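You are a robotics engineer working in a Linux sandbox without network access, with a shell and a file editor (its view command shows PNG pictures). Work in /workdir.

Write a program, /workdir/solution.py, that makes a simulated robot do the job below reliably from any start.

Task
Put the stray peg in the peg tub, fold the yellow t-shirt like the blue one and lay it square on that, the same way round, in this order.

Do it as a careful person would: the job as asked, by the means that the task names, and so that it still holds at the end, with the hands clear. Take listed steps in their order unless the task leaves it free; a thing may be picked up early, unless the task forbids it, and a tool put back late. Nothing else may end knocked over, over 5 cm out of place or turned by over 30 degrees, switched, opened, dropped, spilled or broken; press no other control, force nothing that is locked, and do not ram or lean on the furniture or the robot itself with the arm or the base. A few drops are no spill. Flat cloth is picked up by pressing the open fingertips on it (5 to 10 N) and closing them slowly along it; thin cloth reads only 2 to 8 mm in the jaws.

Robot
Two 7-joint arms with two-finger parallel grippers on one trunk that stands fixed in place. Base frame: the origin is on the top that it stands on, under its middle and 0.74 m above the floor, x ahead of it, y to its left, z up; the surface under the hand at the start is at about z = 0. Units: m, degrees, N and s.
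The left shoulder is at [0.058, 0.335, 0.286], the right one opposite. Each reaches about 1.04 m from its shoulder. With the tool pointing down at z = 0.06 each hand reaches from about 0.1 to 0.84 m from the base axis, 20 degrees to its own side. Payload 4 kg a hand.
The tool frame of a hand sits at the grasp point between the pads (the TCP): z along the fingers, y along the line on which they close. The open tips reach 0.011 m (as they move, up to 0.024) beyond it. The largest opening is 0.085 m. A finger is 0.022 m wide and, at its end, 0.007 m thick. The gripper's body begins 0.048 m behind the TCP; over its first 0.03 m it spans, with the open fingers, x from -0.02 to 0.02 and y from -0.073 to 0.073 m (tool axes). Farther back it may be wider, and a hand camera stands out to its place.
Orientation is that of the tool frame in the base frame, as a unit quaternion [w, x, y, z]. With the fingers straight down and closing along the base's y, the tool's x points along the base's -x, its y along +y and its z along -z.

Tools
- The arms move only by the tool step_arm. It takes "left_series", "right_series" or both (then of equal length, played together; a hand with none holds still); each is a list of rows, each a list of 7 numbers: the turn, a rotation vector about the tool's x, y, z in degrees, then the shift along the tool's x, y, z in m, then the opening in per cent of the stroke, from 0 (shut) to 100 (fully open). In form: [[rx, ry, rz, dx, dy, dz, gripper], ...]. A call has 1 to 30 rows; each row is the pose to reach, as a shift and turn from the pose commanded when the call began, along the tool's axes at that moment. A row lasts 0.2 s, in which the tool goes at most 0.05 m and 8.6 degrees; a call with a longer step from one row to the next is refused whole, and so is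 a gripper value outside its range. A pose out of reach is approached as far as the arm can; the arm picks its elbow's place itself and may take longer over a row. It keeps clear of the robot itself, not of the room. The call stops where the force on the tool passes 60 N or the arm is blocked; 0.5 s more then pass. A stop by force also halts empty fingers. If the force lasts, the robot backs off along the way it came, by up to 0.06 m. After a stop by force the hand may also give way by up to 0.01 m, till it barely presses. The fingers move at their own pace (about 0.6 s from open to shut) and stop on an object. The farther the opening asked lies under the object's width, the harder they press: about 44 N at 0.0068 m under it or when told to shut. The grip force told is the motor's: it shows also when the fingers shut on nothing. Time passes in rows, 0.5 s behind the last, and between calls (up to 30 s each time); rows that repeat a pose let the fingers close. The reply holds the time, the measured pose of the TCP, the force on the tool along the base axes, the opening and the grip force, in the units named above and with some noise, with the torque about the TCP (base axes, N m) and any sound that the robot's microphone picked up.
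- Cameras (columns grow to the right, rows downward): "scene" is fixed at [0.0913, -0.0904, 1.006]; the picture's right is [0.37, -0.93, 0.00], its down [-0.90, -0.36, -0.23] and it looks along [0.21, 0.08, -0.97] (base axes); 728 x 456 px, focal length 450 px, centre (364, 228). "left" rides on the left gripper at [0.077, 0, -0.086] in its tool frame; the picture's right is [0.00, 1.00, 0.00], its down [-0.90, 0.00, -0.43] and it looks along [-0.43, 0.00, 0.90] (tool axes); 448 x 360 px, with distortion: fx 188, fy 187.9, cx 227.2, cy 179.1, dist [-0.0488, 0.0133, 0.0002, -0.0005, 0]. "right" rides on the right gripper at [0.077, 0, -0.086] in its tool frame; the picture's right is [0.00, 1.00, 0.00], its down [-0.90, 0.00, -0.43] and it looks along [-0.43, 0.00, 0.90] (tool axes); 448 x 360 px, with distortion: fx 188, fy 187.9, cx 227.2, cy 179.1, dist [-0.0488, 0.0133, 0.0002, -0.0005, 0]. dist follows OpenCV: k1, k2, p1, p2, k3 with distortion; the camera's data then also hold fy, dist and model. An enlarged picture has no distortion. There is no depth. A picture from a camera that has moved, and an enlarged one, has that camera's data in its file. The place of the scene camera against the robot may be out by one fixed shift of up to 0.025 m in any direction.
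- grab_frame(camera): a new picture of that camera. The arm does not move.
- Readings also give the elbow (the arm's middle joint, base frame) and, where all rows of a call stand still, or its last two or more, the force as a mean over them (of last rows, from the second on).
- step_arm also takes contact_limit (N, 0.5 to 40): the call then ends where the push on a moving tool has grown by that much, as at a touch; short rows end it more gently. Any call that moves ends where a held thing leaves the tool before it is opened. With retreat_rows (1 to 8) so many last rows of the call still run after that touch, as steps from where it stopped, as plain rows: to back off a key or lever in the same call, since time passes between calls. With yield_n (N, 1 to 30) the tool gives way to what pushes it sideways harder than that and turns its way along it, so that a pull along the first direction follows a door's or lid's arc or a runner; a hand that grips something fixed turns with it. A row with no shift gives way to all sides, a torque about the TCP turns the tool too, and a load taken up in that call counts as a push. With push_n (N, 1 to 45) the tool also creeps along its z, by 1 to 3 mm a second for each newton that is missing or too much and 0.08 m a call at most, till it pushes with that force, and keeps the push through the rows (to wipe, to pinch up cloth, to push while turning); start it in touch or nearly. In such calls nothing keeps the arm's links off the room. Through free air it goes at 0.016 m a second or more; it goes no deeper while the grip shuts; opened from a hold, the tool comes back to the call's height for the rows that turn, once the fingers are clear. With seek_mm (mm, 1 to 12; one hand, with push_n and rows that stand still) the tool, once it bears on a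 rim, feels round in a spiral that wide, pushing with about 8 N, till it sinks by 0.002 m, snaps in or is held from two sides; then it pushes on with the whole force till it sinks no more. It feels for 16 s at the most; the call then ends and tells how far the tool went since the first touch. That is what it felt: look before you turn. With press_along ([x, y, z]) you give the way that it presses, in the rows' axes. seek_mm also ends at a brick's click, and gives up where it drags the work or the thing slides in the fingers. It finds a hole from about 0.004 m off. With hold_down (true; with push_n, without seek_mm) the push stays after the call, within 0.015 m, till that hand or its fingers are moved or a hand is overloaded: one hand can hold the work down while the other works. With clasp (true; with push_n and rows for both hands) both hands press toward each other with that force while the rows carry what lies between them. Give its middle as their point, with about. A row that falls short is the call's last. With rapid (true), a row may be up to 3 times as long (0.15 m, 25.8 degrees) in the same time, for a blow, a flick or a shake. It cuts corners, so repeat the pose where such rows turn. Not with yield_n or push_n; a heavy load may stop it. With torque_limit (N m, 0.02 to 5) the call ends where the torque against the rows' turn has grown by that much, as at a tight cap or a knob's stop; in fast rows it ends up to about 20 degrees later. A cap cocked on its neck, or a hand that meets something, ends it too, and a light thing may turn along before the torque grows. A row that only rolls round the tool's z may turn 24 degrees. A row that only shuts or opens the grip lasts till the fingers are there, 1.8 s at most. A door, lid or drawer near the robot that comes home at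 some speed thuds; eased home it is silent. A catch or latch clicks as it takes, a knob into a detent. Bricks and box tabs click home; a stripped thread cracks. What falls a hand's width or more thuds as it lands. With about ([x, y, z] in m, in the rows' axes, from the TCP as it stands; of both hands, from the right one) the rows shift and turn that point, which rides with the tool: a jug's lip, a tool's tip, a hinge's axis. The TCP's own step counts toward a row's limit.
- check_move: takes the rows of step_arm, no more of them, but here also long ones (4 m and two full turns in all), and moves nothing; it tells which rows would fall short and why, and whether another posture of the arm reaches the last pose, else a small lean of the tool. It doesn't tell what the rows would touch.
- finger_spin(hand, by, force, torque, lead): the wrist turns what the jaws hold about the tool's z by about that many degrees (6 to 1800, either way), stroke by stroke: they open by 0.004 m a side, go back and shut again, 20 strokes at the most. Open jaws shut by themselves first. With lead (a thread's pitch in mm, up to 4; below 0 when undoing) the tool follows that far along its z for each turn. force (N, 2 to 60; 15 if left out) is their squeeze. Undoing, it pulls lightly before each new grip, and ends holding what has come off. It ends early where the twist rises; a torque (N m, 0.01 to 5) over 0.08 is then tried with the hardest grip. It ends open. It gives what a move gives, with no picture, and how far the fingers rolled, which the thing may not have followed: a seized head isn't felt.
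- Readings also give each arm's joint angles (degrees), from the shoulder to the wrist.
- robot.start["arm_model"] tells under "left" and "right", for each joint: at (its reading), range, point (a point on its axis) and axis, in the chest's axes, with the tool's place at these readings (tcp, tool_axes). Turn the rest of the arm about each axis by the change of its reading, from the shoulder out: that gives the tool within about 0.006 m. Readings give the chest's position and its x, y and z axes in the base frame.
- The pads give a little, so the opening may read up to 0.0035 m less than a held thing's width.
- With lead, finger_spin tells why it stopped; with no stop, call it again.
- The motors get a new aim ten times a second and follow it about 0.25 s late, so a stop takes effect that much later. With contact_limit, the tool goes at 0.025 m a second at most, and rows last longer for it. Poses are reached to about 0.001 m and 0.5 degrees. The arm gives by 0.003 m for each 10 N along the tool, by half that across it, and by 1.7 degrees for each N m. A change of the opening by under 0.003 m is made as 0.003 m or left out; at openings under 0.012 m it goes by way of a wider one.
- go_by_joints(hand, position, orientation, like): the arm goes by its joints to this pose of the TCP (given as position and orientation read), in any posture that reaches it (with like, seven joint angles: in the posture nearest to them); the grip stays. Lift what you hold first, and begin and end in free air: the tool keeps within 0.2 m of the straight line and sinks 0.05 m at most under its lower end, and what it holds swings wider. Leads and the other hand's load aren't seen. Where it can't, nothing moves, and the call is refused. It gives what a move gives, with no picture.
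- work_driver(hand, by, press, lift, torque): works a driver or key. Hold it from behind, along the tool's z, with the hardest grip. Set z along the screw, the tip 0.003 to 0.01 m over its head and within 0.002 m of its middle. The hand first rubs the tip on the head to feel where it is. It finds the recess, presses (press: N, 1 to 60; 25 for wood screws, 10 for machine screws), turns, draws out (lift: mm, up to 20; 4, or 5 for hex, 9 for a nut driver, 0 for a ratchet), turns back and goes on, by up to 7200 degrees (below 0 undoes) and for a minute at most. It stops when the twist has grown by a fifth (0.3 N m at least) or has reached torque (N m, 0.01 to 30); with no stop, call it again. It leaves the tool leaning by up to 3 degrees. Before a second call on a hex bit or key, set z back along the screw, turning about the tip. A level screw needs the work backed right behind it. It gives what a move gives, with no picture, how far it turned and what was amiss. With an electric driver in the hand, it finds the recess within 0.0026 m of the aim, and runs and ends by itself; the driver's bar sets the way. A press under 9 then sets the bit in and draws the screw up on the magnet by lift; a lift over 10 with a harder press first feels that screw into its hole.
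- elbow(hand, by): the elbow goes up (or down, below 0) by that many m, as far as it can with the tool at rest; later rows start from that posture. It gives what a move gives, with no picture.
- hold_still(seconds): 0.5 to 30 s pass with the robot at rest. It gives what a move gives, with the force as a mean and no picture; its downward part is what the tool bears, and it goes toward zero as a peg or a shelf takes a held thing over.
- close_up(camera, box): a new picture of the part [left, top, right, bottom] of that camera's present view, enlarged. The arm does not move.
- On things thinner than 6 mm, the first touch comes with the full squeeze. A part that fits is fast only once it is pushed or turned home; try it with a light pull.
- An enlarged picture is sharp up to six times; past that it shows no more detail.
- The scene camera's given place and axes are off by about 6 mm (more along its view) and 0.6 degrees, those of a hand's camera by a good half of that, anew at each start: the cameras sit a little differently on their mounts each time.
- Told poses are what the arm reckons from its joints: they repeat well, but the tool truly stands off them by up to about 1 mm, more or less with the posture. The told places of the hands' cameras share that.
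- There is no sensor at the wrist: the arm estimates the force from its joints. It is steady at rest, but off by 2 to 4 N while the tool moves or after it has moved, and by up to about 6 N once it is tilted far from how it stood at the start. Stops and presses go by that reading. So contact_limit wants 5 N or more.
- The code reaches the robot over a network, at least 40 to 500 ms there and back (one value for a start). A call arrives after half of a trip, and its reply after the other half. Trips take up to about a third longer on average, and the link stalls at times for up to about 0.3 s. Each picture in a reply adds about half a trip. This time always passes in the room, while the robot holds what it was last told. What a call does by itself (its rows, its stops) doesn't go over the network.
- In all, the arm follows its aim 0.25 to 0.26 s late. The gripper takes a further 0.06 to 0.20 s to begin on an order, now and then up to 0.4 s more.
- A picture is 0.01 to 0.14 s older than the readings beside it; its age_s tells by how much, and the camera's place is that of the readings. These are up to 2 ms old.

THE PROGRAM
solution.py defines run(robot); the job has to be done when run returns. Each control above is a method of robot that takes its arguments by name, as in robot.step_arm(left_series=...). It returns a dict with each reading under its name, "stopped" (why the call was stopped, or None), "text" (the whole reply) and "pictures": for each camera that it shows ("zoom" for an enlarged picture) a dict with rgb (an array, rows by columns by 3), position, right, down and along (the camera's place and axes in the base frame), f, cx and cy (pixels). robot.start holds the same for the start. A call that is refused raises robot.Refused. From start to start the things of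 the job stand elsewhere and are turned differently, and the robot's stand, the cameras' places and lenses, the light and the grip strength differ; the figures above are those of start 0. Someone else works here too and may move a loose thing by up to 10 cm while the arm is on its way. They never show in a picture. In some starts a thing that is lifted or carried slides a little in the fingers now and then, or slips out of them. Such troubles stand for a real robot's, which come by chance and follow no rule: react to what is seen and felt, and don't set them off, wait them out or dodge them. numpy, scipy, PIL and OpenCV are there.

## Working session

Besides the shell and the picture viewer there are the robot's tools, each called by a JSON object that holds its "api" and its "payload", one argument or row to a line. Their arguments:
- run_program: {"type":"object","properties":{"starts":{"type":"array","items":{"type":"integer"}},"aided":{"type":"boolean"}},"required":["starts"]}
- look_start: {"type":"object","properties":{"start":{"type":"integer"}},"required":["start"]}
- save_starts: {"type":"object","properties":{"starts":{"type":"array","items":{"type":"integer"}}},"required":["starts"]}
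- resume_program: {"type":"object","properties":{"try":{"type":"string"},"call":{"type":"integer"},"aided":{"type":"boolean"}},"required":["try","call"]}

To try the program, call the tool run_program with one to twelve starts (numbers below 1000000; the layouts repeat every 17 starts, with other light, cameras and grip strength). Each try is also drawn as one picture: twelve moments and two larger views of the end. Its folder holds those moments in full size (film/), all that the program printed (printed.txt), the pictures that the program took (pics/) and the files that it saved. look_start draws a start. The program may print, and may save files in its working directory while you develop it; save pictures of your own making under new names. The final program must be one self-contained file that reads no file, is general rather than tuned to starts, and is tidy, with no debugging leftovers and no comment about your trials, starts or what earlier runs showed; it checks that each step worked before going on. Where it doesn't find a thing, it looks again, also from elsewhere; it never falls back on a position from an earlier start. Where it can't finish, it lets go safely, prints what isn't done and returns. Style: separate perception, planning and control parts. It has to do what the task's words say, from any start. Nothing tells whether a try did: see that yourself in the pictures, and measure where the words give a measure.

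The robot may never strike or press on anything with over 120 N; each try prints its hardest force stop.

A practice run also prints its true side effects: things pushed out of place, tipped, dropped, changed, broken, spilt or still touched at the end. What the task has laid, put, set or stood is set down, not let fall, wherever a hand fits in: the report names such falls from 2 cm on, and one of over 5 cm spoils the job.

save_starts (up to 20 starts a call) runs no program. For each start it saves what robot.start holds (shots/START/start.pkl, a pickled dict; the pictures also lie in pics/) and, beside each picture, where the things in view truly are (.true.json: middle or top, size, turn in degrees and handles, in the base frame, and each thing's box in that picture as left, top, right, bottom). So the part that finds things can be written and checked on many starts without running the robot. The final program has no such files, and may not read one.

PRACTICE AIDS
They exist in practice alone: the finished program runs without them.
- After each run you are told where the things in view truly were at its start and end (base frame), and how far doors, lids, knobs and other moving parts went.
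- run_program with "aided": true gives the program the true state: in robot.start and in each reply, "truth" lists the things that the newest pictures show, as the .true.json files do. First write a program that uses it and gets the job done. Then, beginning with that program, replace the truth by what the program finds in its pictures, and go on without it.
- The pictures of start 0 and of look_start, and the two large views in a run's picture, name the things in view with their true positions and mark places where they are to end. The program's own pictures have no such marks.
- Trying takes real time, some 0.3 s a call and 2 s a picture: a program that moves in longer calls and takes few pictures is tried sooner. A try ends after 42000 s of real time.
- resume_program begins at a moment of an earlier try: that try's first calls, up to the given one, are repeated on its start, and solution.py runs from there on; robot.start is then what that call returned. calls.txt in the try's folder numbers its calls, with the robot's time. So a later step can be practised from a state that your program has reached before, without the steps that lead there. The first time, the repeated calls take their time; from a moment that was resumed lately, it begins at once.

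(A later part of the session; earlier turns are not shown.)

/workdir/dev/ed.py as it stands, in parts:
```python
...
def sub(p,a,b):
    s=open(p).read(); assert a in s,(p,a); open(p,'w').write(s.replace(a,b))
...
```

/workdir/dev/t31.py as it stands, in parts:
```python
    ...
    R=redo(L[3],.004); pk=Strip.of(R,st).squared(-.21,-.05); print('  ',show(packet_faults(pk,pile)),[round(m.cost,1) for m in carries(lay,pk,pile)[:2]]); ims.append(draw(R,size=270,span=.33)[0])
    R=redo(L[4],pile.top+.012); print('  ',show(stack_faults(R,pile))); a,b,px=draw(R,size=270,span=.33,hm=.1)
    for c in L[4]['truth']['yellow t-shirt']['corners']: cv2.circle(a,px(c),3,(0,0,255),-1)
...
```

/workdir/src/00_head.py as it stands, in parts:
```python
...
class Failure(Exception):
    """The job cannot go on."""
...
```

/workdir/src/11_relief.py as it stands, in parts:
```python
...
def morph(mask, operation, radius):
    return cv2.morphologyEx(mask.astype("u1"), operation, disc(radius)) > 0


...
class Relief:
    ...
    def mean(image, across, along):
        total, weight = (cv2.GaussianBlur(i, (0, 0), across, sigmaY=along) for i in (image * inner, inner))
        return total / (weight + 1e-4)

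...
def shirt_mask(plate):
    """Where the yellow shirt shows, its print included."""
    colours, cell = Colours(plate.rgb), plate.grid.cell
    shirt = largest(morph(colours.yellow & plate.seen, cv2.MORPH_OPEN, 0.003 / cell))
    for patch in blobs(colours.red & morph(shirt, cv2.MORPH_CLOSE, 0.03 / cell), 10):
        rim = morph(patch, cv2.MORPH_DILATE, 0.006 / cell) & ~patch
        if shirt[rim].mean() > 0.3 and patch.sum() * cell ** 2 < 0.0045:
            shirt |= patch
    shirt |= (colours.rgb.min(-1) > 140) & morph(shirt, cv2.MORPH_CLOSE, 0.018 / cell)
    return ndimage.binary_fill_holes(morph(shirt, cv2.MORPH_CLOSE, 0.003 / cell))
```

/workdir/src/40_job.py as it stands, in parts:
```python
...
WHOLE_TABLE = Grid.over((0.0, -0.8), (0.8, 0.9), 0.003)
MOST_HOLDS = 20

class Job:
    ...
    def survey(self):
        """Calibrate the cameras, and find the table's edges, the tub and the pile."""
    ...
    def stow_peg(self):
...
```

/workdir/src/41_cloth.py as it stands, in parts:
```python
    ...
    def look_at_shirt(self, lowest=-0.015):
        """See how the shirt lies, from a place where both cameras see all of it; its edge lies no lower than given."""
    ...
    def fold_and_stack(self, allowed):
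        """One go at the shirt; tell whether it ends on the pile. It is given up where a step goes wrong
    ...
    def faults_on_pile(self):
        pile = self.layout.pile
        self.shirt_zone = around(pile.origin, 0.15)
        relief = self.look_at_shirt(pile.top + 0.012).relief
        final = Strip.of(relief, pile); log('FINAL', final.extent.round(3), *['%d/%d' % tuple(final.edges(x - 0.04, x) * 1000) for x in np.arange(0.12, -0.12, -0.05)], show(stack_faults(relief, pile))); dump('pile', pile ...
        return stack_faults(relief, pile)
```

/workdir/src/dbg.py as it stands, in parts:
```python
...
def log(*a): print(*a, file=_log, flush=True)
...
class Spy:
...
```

```bash
cd /workdir/dev && cat > /tmp/p.py <<'E'
from ed import *
sub('11_relief.py','''        rim = morph(patch, cv2.MORPH_DILATE, 0.006 / cell) & ~patch
        if shirt[rim].mean() > 0.3 and patch.sum() * cell ** 2 < 0.0045:
            shirt |= patch
''','''        blurred, rim = (morph(patch, cv2.MORPH_DILATE, reach / cell) for reach in (0.005, 0.01))
        if shirt[rim & ~blurred].mean() > 0.45 and patch.sum() * cell ** 2 < 0.0035:
            shirt |= blurred
''')
sub('11_relief.py','''(colours.rgb.min(-1) > 140) & morph(shirt, cv2.MORPH_CLOSE, 0.018 / cell)''','''(colours.rgb[..., 0] > 160) & morph(shirt, cv2.MORPH_CLOSE, 0.016 / cell)''')
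sub('41_cloth.py','self.look_at_shirt(pile.top + 0.012)','self.look_at_shirt(pile.top + 0.002)')
E
PYTHONPATH=. python3 /tmp/p.py; sed -i 's/pile.top+.012/pile.top+.002/' t31.py; python3 t31.py | grep -E 'edg|way'
cat >> ../src/41_cloth.py <<'E'

    def stack_shirt(self):
        """Fold and stack the shirt till it is seen to lie neatly; the first goes are judged most strictly."""
        for allowed in STRICTNESS:
            if self.fold_and_stack(allowed + 0.15) and max(self.faults_on_pile().values()) < allowed:
                return
        raise Failure("the yellow shirt does not lie neatly on the pile")
E
sed -i 's/^MOST_HOLDS = 20/MOST_HOLDS = 30  # in one go at spreading the shirt\nSTRICTNESS = (0.85, 0.9, 0.95, 1.0, 1.0, 1.1)  # the largest fault that is let pass in each go at folding it/' ../src/40_job.py
cat > s5.py <<'E'
MOST_HOLDS=10
def run(robot):
    job=Job(Spy(robot)); job.survey()
    try:
        job.stow_peg()
        log('RESULT',job.fold_and_stack(1.8) and job.faults_on_pile() and 'stacked')
    except Failure as f: log('FAILURE',f)
    log('TRUTH',_TRUTH.get('yellow t-shirt'),_TRUTH.get('folded blue t-shirt'))
    log('done')
E
cat t15.py mock.py | head -70; cat t19.py
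```

```text
   len=0.7 wid=0.2 sid=0.2 squ=0.2 edg=0.6 tur=0.3 col=0.2 smo=0.7
   len=0.5 wid=0.0 sid=0.4 squ=0.3 edg=0.7 tur=0.5 col=0.1 smo=0.6
   len=0.9 wid=0.9 sid=0.4 squ=0.2 edg=1.0 tur=0.2 col=0.1 smo=0.7
from mock import *
d=load('/workdir/runs/026_start29/look09.pkl'); S=Sighting(d['relief'],d['layout'].edge); R=Mock(); job=Job(R); job.layout=d['layout']
def cut(f):
    m=S.relief.mask&f(*np.moveaxis(S.fit.local(S.relief.grid.cells),-1,0)); return Sighting(replace(S.relief,mask=m),S.edge)
looks=iter([S,cut(lambda a,c:c<.092),cut(lambda a,c:abs(c)<.094),cut(lambda a,c:(abs(c)<.094)&(a>-.22)),S])
job.look_at_shirt=lambda:next(looks); job.look_at_pile=lambda:Box(vec(.442,.259),18.4,vec(.2174,.1777),.0386)
print(job.fold_and_stack(),R.t)
from env import *
def note(*a): pass
import builtins
G=sys.modules['env'].__dict__
G['note']=lambda *a:None; G['held_snapshot']=lambda *a:None; G['_N']=[0]; G['snapshot']=lambda *a:None
class Mock:
    class Refused(Exception): pass
    def __init__(s):
        s.p={'left':vec(.4,.25,.4),'right':vec(.4,-.1,.4)}; s.r={h:Pose(0,0,vec(0,0),0).rotation for h in HANDS}; s.g={h:.085 for h in HANDS}; s.t=0; s.trace=[]
        s.start={'pictures':{h:dict(rgb=np.zeros((4,4,3)),right=[1,0,0],down=[0,1,0],along=[0,0,1],position=[0,0,0],f=1,cx=1,cy=1) for h in HANDS}}
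    def st(s):
        d={'stopped':None,'text':'','time':s.t}
        for h in HANDS: d.update({h+'_position':s.p[h],h+'_orientation':np.roll(s.r[h].as_quat(),1),h+'_finger_gap':max(s.g[h],.003),h+'_contact_force':[0,0,0],h+'_joint angles':[0]*7})
        return d
    def hold_still(s,**k): return s.st()
    def check_move(s,**k): return s.st()
    def step_arm(s,rapid=False,contact_limit=None,**k):
        for h in HANDS:
            rows=k.get(h+'_series')
            if not rows: continue
            assert len(rows)<=30; p0,r0=s.p[h],s.r[h]
            for row in rows:
                r=r0*Rotation.from_rotvec(row[:3],degrees=True); p=p0+r0.apply(row[3:6]); f=3 if rapid else 1
                assert length(p-s.p[h])<=.05*f and np.degrees((s.r[h].inv()*r).magnitude())<=8.6*f and 0<=row[6]<=100,(h,length(p-s.p[h]),np.degrees((s.r[h].inv()*r).magnitude()))
                s.p[h],s.r[h],s.g[h]=p,r,row[6]*STROKE/100; s.trace.append((h,p,s.g[h]))
        s.t+=.2*len(rows or k['left_series'])+.5
        return s.st()
from env import *
import time
VERB[0]=False
for f in sorted(glob.glob('/workdir/runs/02[67]_*/look*.pkl')):
    d=load(f); L=d['layout']; S=Sighting(d['relief'],L.edge); t=d['truth']['yellow t-shirt']; tag=f.split('start')[1].replace('/look','.')[:-4]
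    if S.relief.area<0.098: continue
    T=np.array(t['own_corners']+[t['neck']])[:,:2]
    if S.lies_flat() and not S.face_up:
        t0=time.time(); print('\n',tag,'FLAT %.1f'%(S.fit.misfit*1000),round(S.fit.angle),end=' ')
        for sg in (1,-1):
            M=side_folds(L,S,S.fit,sg,.09)
            print(len(M),M and (round(float(M[0].cost),1),[(h[0]+'HHSSN'[e.argmin()]+str(round(e.min()*100)),round(q.side),q.lean.round().tolist()) for h,q in M[0].pinches.items() for e in [length(T-q.p[:2])]]),end=' ')
        print('%.0fs'%(time.time()-t0)); continue
    H=next(spreading_holds(L,S,d['laid']))
    print(tag,str(d['laid'].kind)[0],'%.0f'%(S.fit.misfit*1000),'>',H.kind[0],''.join('HHSSN'[e.argmin()]+str(round(e.min()*100)) for q in H.pinches.values() for e in [length(T-q.p[:2])]),end='|')
```

```bash
cd /workdir; ls . src dev runs | head -150; wc -l src/*
```

```text
.:
build.py
dev
pics
runs
shots
solution.py
src
start0

dev:
data.pkl
data.py
e1.py
e2.py
e3.py
e4.py
e5.py
e6.py
e7.py
ed.py
env.py
feat.pkl
feat.py
kin.py
layouts.py
lib0.py
lib1.py
log.txt
logs.sh
mkdata.py
mock.py
pics.py
s1.py
s2.py
s3.py
s4.py
s5.py
see.py
show.sh
st1.py
t1.py
t10.py
t11.py
t12.py
t13.py
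t14.py
t15.py
t16.py
t17.py
t18.py
t19.py
t2.py
t20.py
t21.py
t22.py
t23.py
t24.py
t25.py
t26.py
t27.py
t28.py
t29.py
t3.py
t30.py
t31.py
t32.py
t4.py
t5.py
t6.py
t7.py
t8.py
t9.py
train.py
tv.py
viz.py

runs:
002_start0
003_start0
004_start0
004_start10
004_start6
004_start9
005_start10
006_start10
007_start10
008_start10
009_start10
010_start10
011_start10
012_start10
013_start10
014_start10
015_start10
016_start10
017_start10
018_start10
019_start0
019_start1
019_start10
019_start11
019_start2
019_start3
019_start4
019_start5
019_start6
019_start7
019_start8
019_start9
020_start11
020_start12
020_start15
020_start2
020_start24
020_start30
021_start15
022_start11
022_start18
022_start20
022_start24
023_start11
024_start10
024_start11
025_start17
025_start18
025_start20
025_start22
025_start24
025_start25
025_start26
025_start28
025_start29
025_start31
025_start32
025_start33
026_start25
026_start26
026_start29
027_start34
027_start35
027_start36
027_start37
027_start38
027_start39
027_start40
027_start41
027_start42
027_start43
027_start44
  171 src/00_head.py
  135 src/10_camera.py
  193 src/11_relief.py
  130 src/12_things.py
  270 src/13_shirt.py
  110 src/20_reach.py
  218 src/21_spread.py
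  115 src/22_fold.py
  150 src/30_control.py
   32 src/31_eyes.py
  183 src/40_job.py
  263 src/41_cloth.py
   35 src/dbg.py
 2005 total
```

```bash
cd /workdir; cat build.py; cat dev/s5.py; cat src/00_head.py src/10_camera.py src/11_relief.py
```

```text
"""build.py [final] [extra.py]: join src/NN_*.py into solution.py"""
import sys,glob,re
final='final' in sys.argv
parts=[open(f).read() for f in sorted(glob.glob('/workdir/src/[0-9]*.py'))]
if final:
    s=''.join(parts); s=''.join(l for l in s.splitlines(True) if '# DBG' not in l)
else:
    s=''.join(parts)+'\n\n'+open('/workdir/src/dbg.py').read()+''.join(open(f).read() for f in sys.argv[1:] if f.endswith('.py'))
compile(s,'solution.py','exec'); open('/workdir/solution.py','w').write(s); print(len(s.splitlines()),'lines')
MOST_HOLDS=10
def run(robot):
    job=Job(Spy(robot)); job.survey()
    try:
        job.stow_peg()
        log('RESULT',job.fold_and_stack(1.8) and job.faults_on_pile() and 'stacked')
    except Failure as f: log('FAILURE',f)
    log('TRUTH',_TRUTH.get('yellow t-shirt'),_TRUTH.get('folded blue t-shirt'))
    log('done')
"""Put the stray peg in its tub, then fold the yellow t-shirt like the blue one and lay it on that.

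Parts: geometry, perception, planning, control, and the job itself. Units are metres and degrees,
in the robot's base frame.
"""
import itertools
from dataclasses import dataclass, replace
from functools import cached_property

import cv2
import numpy as np
from scipy import ndimage
from scipy.optimize import least_squares, minimize
from scipy.spatial.distance import cdist
from scipy.spatial.transform import Rotation


# ======================================================================================
# Geometry
# ======================================================================================

HANDS = ("left", "right")
OTHER = {"left": "right", "right": "left"}
OUTWARD = {"left": 1, "right": -1}
SHOULDER = {"left": np.array([0.06, 0.335, 0.286]), "right": np.array([0.06, -0.335, 0.286])}
STANDS = np.array([[0, 0, 0.048], [0.06, 0.335, 0.055], [0.06, -0.335, 0.055]])  # x, y and radius
UPPER_ARM, FOREARM, HAND_LENGTH = 0.421, 0.314, 0.31
STROKE = 0.085


class Failure(Exception):
    """The job cannot go on."""


def vec(*values):
    return np.array(values, float)


def at(xy, z):
    return vec(xy[0], xy[1], z)


def length(v):
    return np.linalg.norm(v, axis=-1)


def unit(v):
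    return np.asarray(v, float) / np.maximum(length(v), 1e-9)[..., None]


def wrap(angle):
    return (angle + 180) % 360 - 180


def bearing(v):
    return float(np.degrees(np.arctan2(v[1], v[0])))


def heading(angle):
    return vec(np.cos(np.radians(angle)), np.sin(np.radians(angle)))


def left_of(v):
    return vec(-v[1], v[0])


def excess(x):
    return np.maximum(x, 0)


def from_robot(points):
    """Distance of places on the table from the robot's stands."""
    return (length(points[..., None, :] - STANDS[:, :2]) - STANDS[:, 2]).min(-1)


@dataclass
class Frame:
    """A place on the table with a direction; local coordinates are (ahead, to the left)."""
    origin: np.ndarray
    angle: float

    @property
    def axes(self):
        return np.array([heading(self.angle), heading(self.angle + 90)])

    def world(self, local):
        return self.origin + np.asarray(local) @ self.axes

    def local(self, world):
        return (np.asarray(world) - self.origin) @ self.axes.T


@dataclass
class Box(Frame):
    """A rectangular thing on the table; size is (along its direction, across it)."""
    size: np.ndarray
    top: float = 0.0

    def distance(self, points):
        """Distance of points from the outline, below zero inside."""
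        d = np.abs(self.local(points)) - self.size / 2
        return length(excess(d)) + np.minimum(d.max(-1), 0)


def same_place(a, b):
    return length(a.origin - b.origin) < 0.012 and abs(wrap(2 * (a.angle - b.angle))) < 20


@dataclass
class Pose:
    """A hand's pose. side is the bearing of its camera from the TCP; lean is the tilt of the
    fingers from straight down, as a vector toward where their tips point."""
    p: np.ndarray
    side: float
    lean: np.ndarray
    gap: float

    @property
    def rotation(self):
        return tilt(self.lean) * Rotation.from_euler("xz", [180, self.side], degrees=True)

    def toward(self, other, t):
        return Pose(self.p + (other.p - self.p) * t, self.side + (other.side - self.side) * t,
                    self.lean + (other.lean - self.lean) * t, other.gap)


def tilt(lean):
    return Rotation.from_rotvec(lean @ vec([0, -1, 0], [1, 0, 0]), degrees=True)


def finger_axis(lean):
    angle = np.radians(length(lean))[..., None]
    return np.concatenate([np.radians(lean) * np.sinc(angle / np.pi), -np.cos(angle)], -1)


def arm_points(hand, p, lean):
    """Elbow and wrist of an arm that holds its elbow high."""
    wrist = p - HAND_LENGTH * finger_axis(lean)
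    span = length(wrist - SHOULDER[hand])[..., None]
    along = (wrist - SHOULDER[hand]) / span
    cosine = np.clip((UPPER_ARM ** 2 + span ** 2 - FOREARM ** 2) / (2 * UPPER_ARM * span), -1, 1)
    up = unit(vec(0, 0, 1) - along[..., 2:] * along)
    return SHOULDER[hand] + UPPER_ARM * (cosine * along + np.sqrt(1 - cosine ** 2) * up), wrist


def arm_strain(hand, p, lean):
    """Zero where the arm reaches the pose with ease, else a measure of how far it is from that."""
    elbow, wrist = arm_points(hand, p, lean)
    span = length(wrist - SHOULDER[hand])
    bend = np.degrees(np.arccos(np.clip((unit(wrist - elbow) * finger_axis(lean)).sum(-1), -1, 1)))
    cramped = excess(0.28 - span) + excess(span - 0.715) + excess(-0.08 - elbow[..., 0])
    if hand == "right":
        cramped = cramped + excess(np.minimum(-0.365, p[..., 1] - 0.02) - elbow[..., 1])
    return 200 * cramped + excess(bend - 106) + excess(22 - bend)


LEANS = np.array([v for v in itertools.product(np.arange(-72.0, 73, 2), repeat=2) if np.hypot(*v) <= 72])


def easy_lean(hand, p, wish=(0, 0)):
    """The lean nearest to the wish with which the arm reaches p."""
    wish = np.array(wish, float)
    if arm_strain(hand, p, wish) == 0:
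        return wish
    return LEANS[np.argmin(20 * arm_strain(hand, p, LEANS) + length(LEANS - wish))]


def neutral_side(hand, p, lean):
    """The side in the middle of the wrist's range of roll."""
    out = p - HAND_LENGTH * finger_axis(lean) - SHOULDER[hand]
    return np.degrees(np.arctan2(out[..., 1], out[..., 0]))


# ======================================================================================
# Perception: cameras
# ======================================================================================

@dataclass
class View:
    """A picture of a hand's camera; axes holds the picture's right, down and along."""
    hand: str
    rgb: np.ndarray
    position: np.ndarray
    axes: np.ndarray
    focal: np.ndarray
    centre: np.ndarray
    distortion: np.ndarray

    @classmethod
    def of(cls, hand, picture):
        axes = np.array([picture[k] for k in ("right", "down", "along")], float)
        return cls(hand, np.asarray(picture["rgb"]), np.array(picture["position"], float), axes,
                   vec(picture["f"], picture.get("fy", picture["f"])), vec(picture["cx"], picture["cy"]),
                   np.array(picture.get("dist", np.zeros(5)), float))

    def balanced(self, gains):
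        return replace(self, rgb=np.minimum(self.rgb * gains, 255).astype("f4"))

    def corrected(self, mounting):
        """The view once its camera's mounting error (a shift and a turn) is allowed for."""
        error = mounting[self.hand]
        return replace(self, position=self.position + error[:3] @ self.axes,
                       axes=Rotation.from_rotvec(error[3:], degrees=True).as_matrix() @ self.axes)

    def project(self, points):
        q = (points - self.position) @ self.axes.T
        xy = q[..., :2] / np.maximum(q[..., 2:], 1e-3)
        if self.distortion.any():
            k1, k2, p1, p2, k3 = self.distortion
            r = np.minimum((xy * xy).sum(-1, keepdims=True), 4)
            xy = xy * (1 + r * (k1 + r * (k2 + r * k3)) + 2 * (xy @ vec(p2, p1))[..., None]) + r * vec(p2, p1)
        return xy * self.focal + self.centre

    def sample(self, image, points):
        """What the image, or a map made of it, holds where the points show."""
        return cv2.remap(image, self.project(points).astype("f4"), None, cv2.INTER_CUBIC)

    def shows(self, points):
        """Which points lie in the picture and above the part of it that the fingers hide."""
        pixel, q = self.project(points), (points - self.position) @ self.axes.T
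        inside = (pixel > 1).all(-1) & (pixel < vec(*self.rgb.shape[1::-1]) - 2).all(-1)
        return inside & (q[..., 1] < 0.13 * q[..., 2])


@dataclass
class Grid:
    """A raster over the table, seen from above with x up and y to the left."""
    corner: np.ndarray
    shape: tuple
    cell: float

    @classmethod
    def over(cls, low, high, cell):
        return cls(np.array(high, float), tuple(np.ceil(np.subtract(high, low) / cell).astype(int)), cell)

    def place(self, index):
        return self.corner - self.cell * np.asarray(index, float)

    def index(self, xy):
        return (self.corner - np.asarray(xy)) / self.cell

    @cached_property
    def cells(self):
        return self.place(np.moveaxis(np.indices(self.shape), 0, -1))

    def points(self, z=0.0):
        return np.dstack([self.cells, np.full(self.shape, z)])

    def read(self, image, xy):
        index = np.moveaxis(self.index(xy), -1, 0)
        return ndimage.map_coordinates(image.astype("f4", copy=False), index, order=1, mode="nearest")


def log_grey(rgb):
    return np.log(rgb.astype("f4") @ np.array([0.5, 0.4, 0.1], "f4") + 10)


def blur(image, sigma):
    return cv2.GaussianBlur(np.asarray(image, "f4"), (0, 0), sigma)


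def spots(view, grid, z):
    """Distinctive spots of a view: their rays in the camera's axes, rough places and descriptors."""
    points = grid.points(z)
    grey = view.sample(log_grey(view.rgb), points)
    colours = Colours(np.clip(view.sample(view.rgb, points), 0, 255))
    seen = morph(view.shows(points), cv2.MORPH_ERODE, 7) & morph(~colours.grey, cv2.MORPH_OPEN, 2)
    detail = blur(grey, 0.8) - blur(grey, 8)
    detail = np.clip(128 + 45 * detail / np.sqrt(blur(detail ** 2, 10) + 0.04 ** 2), 0, 255)
    found, descriptors = cv2.SIFT_create(contrastThreshold=0.03).detectAndCompute(detail.astype("u1"), seen.astype("u1"))
    if len(found) < 2:
        return None
    places = grid.place([k.pt[::-1] for k in found])
    rays = unit(np.c_[places, np.full(len(places), z)] - view.position) @ view.axes.T
    return rays, places, descriptors


def calibrate(views, grid):
    """Both cameras' mounting errors: those with which rays to the same spots meet best."""
    found = [spots(v, grid, 0.02) for v in views]
    pairs = []
    for i, j in itertools.combinations([k for k, f in enumerate(found) if f], 2):
        (rays_i, places_i, marks_i), (rays_j, places_j, marks_j) = found[i], found[j]
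        if length(views[i].position - views[j].position) < 0.05:
            continue
        near = (length(places_i[:, None] - places_j) < 0.05).astype("u1")
        matches = [m for m in cv2.BFMatcher().knnMatch(marks_i, marks_j, 2, mask=near) if len(m) == 2]
        good = [a for a, b in matches if a.distance < min(0.75 * b.distance, 260)]
        if len(good) >= 5:
            pairs.append((i, j, rays_i[[m.queryIdx for m in good]], rays_j[[m.trainIdx for m in good]]))
    spread = vec(0.0035, 0.0035, 0.0045, 0.3, 0.3, 0.3)

    def mounting(x):
        return dict(zip(HANDS, x.reshape(2, 6) * spread))

    def misses(x):
        fixed = [v.corrected(mounting(x)) for v in views]
        return np.concatenate([[]] + [unit(np.cross(a @ fixed[i].axes, b @ fixed[j].axes))
                                      @ (fixed[i].position - fixed[j].position) for i, j, a, b in pairs])

    x = np.zeros(12)
    for scale in (0.008, 0.004, 0.002, 0.001, 0.001, 0.001):
        weights = 1 / (1 + (misses(x) / scale) ** 2) / (2 * scale)
        x = least_squares(lambda y: np.r_[weights * misses(y), y], x, method="lm").x
    log('calib', [(i, j, len(a)) for i, j, a, b in pairs], np.round(x, 1), 'inl', (abs(misses(x)) < .0015).sum(), len(misses(x)), np.median(abs(misses(x))))  # DBG
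    return mounting(x)


# ======================================================================================
# Perception: the table from above
# ======================================================================================

TABLE_GREY = vec(130, 124, 104)
STEP = 0.003  # between the points of an outline


class Colours:
    """Sorts the pixels of a balanced picture by what they may show."""

    def __init__(self, rgb):
        self.rgb = blur(rgb, 0.7) + 4
        r, g, b = np.moveaxis(self.rgb, -1, 0)
        self.warm, self.deep = np.log(r / g), np.log(g / b)
        self.vivid = self.deep + (g - b) / 100
        self.yellow = (self.vivid > 1.5) & (self.warm > 0.08 * self.deep) & (self.warm < 0.28 + 0.11 * self.deep)
        self.red = self.warm > 0.42 + 0.3 * self.deep
        self.blue = (self.warm < -0.15) & (self.deep < 0.15)
        self.grey = (np.abs(self.warm - 0.22 * self.deep) < 0.14) & (self.deep < 0.9) & (g > 45) & ~self.yellow


def disc(radius):
    size = 2 * int(round(radius)) + 1
    return cv2.getStructuringElement(cv2.MORPH_ELLIPSE, (size, size))


def morph(mask, operation, radius):
    return cv2.morphologyEx(mask.astype("u1"), operation, disc(radius)) > 0


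def blobs(mask, least=1):
    """The connected parts of a mask with at least so many cells, largest first."""
    _, labels, stats, _ = cv2.connectedComponentsWithStats(mask.astype("u1"))
    sizes = stats[:, cv2.CC_STAT_AREA]
    return [labels == k for k in np.argsort(-sizes) if k and sizes[k] >= least]


def largest(mask):
    parts = blobs(mask)
    return parts[0] if parts else np.zeros_like(mask)


def enclosing_box(grid, mask, top=0.0):
    """The smallest box round a mask, directed along its longer side."""
    middle, size, angle = cv2.minAreaRect(np.argwhere(mask).astype("f4"))
    size = (np.array(size) + 1) * grid.cell
    return Box(grid.place(middle), angle + 90 * (size[1] > size[0]), np.sort(size)[::-1], top)


@dataclass
class Plate:
    """What a camera sees from one place (eye), drawn as if all of it lay on the table."""
    grid: Grid
    rgb: np.ndarray
    seen: np.ndarray
    eye: np.ndarray

    @classmethod
    def of(cls, views, grid):
        """Join views from one place; close-ups count for more than the whole picture."""
        points = grid.points()
        total, weights = np.zeros(points.shape, "f4"), np.zeros(grid.shape, "f4")
        for view in views:
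            pixel = length(view.position - points.mean((0, 1))) / view.focal[0]
            sharp = blur(view.rgb, max(0.3, 0.45 * grid.cell / pixel))
            inside = cv2.distanceTransform(view.shows(points).astype("u1"), cv2.DIST_L2, 3)
            weight = np.minimum(inside, 5) * (view.focal[0] / 200) ** 6
            total += weight[..., None] * view.sample(sharp, points)
            weights += weight
        return cls(grid, np.clip(total / np.maximum(weights, 1e-6)[..., None], 0, 255), weights > 0, views[0].position)

    def lifted(self, image, grid, z):
        """An image of this plate drawn on another grid, as if all of it lay at the height z."""
        stretch = np.asarray(self.eye[2] / (self.eye[2] - z))[..., None]
        index = self.grid.index(self.eye[:2] + (grid.cells - self.eye[:2]) * stretch)
        return cv2.remap(np.asarray(image, "f4"), index[..., ::-1].astype("f4"), None, cv2.INTER_LINEAR)


@dataclass
class Relief:
    """Where a cloth lies, how high it is there, and how it looks from straight above."""
    grid: Grid
    mask: np.ndarray
    height: np.ndarray
    rgb: np.ndarray

    @property
    def area(self):
        return self.mask.sum() * self.grid.cell ** 2

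    @property
    def points(self):
        return self.grid.cells[self.mask]

    @cached_property
    def outline(self):
        """Evenly spaced points along the edge, counter-clockwise."""
        contours, _ = cv2.findContours(self.mask.astype("u1"), cv2.RETR_EXTERNAL, cv2.CHAIN_APPROX_NONE)
        edge = self.grid.place(max(contours, key=len)[:, 0, ::-1])
        edge = ndimage.gaussian_filter1d(edge, 1.5, axis=0, mode="wrap")
        edge = np.vstack([edge, edge[:1]])
        run = np.r_[0, np.cumsum(length(np.diff(edge, axis=0)))]
        return np.stack([np.interp(np.arange(0, run[-1], STEP), run, e) for e in edge.T], -1)


def smoothed_costs(costs, step, jump):
    """Sum the costs of the levels along rows and columns, with penalties for changing level."""
    total = np.zeros_like(costs)
    for axis, way in itertools.product((1, 2), (1, -1)):
        run = np.zeros_like(np.moveaxis(costs, axis, 0)[0])
        for cost, out in zip(np.moveaxis(costs, axis, 0)[::way], np.moveaxis(total, axis, 0)[::way]):
            run -= run.min(0)
            best = np.minimum(run, jump)
            best[1:] = np.minimum(best[1:], run[:-1] + step)
            best[:-1] = np.minimum(best[:-1], run[1:] + step)
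            run = cost + best
            out += run
    return total


def weave(plate, mask):
    """The fine pattern of the cloth in the mask, as far as it changes from left to right."""
    inner = morph(mask, cv2.MORPH_ERODE, 1).astype("f4")

    def mean(image, across, along):
        total, weight = (cv2.GaussianBlur(i, (0, 0), across, sigmaY=along) for i in (image * inner, inner))
        return total / (weight + 1e-4)

    grey = log_grey(plate.rgb)
    detail = (mean(grey, 0.7, 0.7) - mean(grey, 2.5, 0.7)) * inner
    return detail / np.sqrt(mean(detail ** 2, 2, 2) + 1e-6)


def relief_of(plates, masks, lowest, highest):
    """Measure a cloth that shows in the masks of two plates, by matching its weave level by level."""
    base = plates[0].grid
    places = base.cells[masks[0] & masks[1]]
    grid = Grid.over(places.min(0) - 0.03, places.max(0) + 0.03, base.cell)
    layers = [np.dstack([weave(p, m), m]) for p, m in zip(plates, masks)]
    levels = np.arange(lowest, highest, 0.002)
    costs = np.empty((len(levels), *grid.shape), "f4")
    for k, z in enumerate(levels):
        a, b = (p.lifted(layer, grid, z) for p, layer in zip(plates, layers))
        costs[k] = 0.15 * np.maximum(a[..., 1], b[..., 1]) - blur(a[..., 0] * b[..., 0], 1.8)
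    costs = smoothed_costs(costs, 0.3, 3.5)
    best = costs.argmin(0).clip(1, len(levels) - 2)
    below, here, above = (np.take_along_axis(costs, best[None] + k, 0)[0] for k in (-1, 0, 1))
    height = levels[best] + 0.002 * np.clip(0.5 * (below - above) / (below - 2 * here + above + 1e-6), -1, 1)
    height = cv2.medianBlur(height.astype("f4"), 5)
    mask = np.logical_and(*(p.lifted(m, grid, height) > 0.5 for p, m in zip(plates, masks)))
    mask = ndimage.binary_fill_holes(largest(morph(mask, cv2.MORPH_OPEN, 2)))
    return Relief(grid, mask, height, sum(p.lifted(p.rgb, grid, height) for p in plates) / 2)


def lowest_plane(relief):
    """The plane (slopes in x and y, and height at the origin) on which a spread cloth seems to lie."""
    inner = morph(relief.mask, cv2.MORPH_ERODE, 4)
    places, heights = relief.grid.cells[inner][::20], relief.height[inner][::20] - 0.004
    middle = places.mean(0)

    def misfit(plane):
        above = heights - (places - middle) @ plane[:2] - plane[2]
        return np.where(above > 0, 0.12 * above, -0.88 * above).mean() + 0.2 * plane[:2] @ plane[:2] + 4 * plane[2] ** 2

    plane = minimize(misfit, np.zeros(3), method="Powell").x
    return np.r_[plane[:2], plane[2] - middle @ plane[:2]]


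def rescaled(grid, error, eye):
    """The grid that is right for things whose heights, seen from eye, were measured too high by error."""
    scale = eye[2] / (eye[2] - error)
    return Grid(eye[:2] + (grid.corner - eye[:2]) * scale, grid.shape, grid.cell * scale)


def levelled(relief, floor, eye):
    """The relief with what is left of the cameras' errors taken out, so that the floor lies at z = 0."""
    error = relief.grid.cells @ floor[:2] + floor[2]
    return replace(relief, grid=rescaled(relief.grid, error[relief.mask].mean(), eye), height=relief.height - error)


def shirt_mask(plate):
    """Where the yellow shirt shows, its print included."""
    colours, cell = Colours(plate.rgb), plate.grid.cell
    shirt = largest(morph(colours.yellow & plate.seen, cv2.MORPH_OPEN, 0.003 / cell))
    for patch in blobs(colours.red & morph(shirt, cv2.MORPH_CLOSE, 0.03 / cell), 10):
        blurred, rim = (morph(patch, cv2.MORPH_DILATE, reach / cell) for reach in (0.005, 0.01))
        if shirt[rim & ~blurred].mean() > 0.45 and patch.sum() * cell ** 2 < 0.0035:
            shirt |= blurred
    shirt |= (colours.rgb[..., 0] > 160) & morph(shirt, cv2.MORPH_CLOSE, 0.016 / cell)
    return ndimage.binary_fill_holes(morph(shirt, cv2.MORPH_CLOSE, 0.003 / cell))
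```

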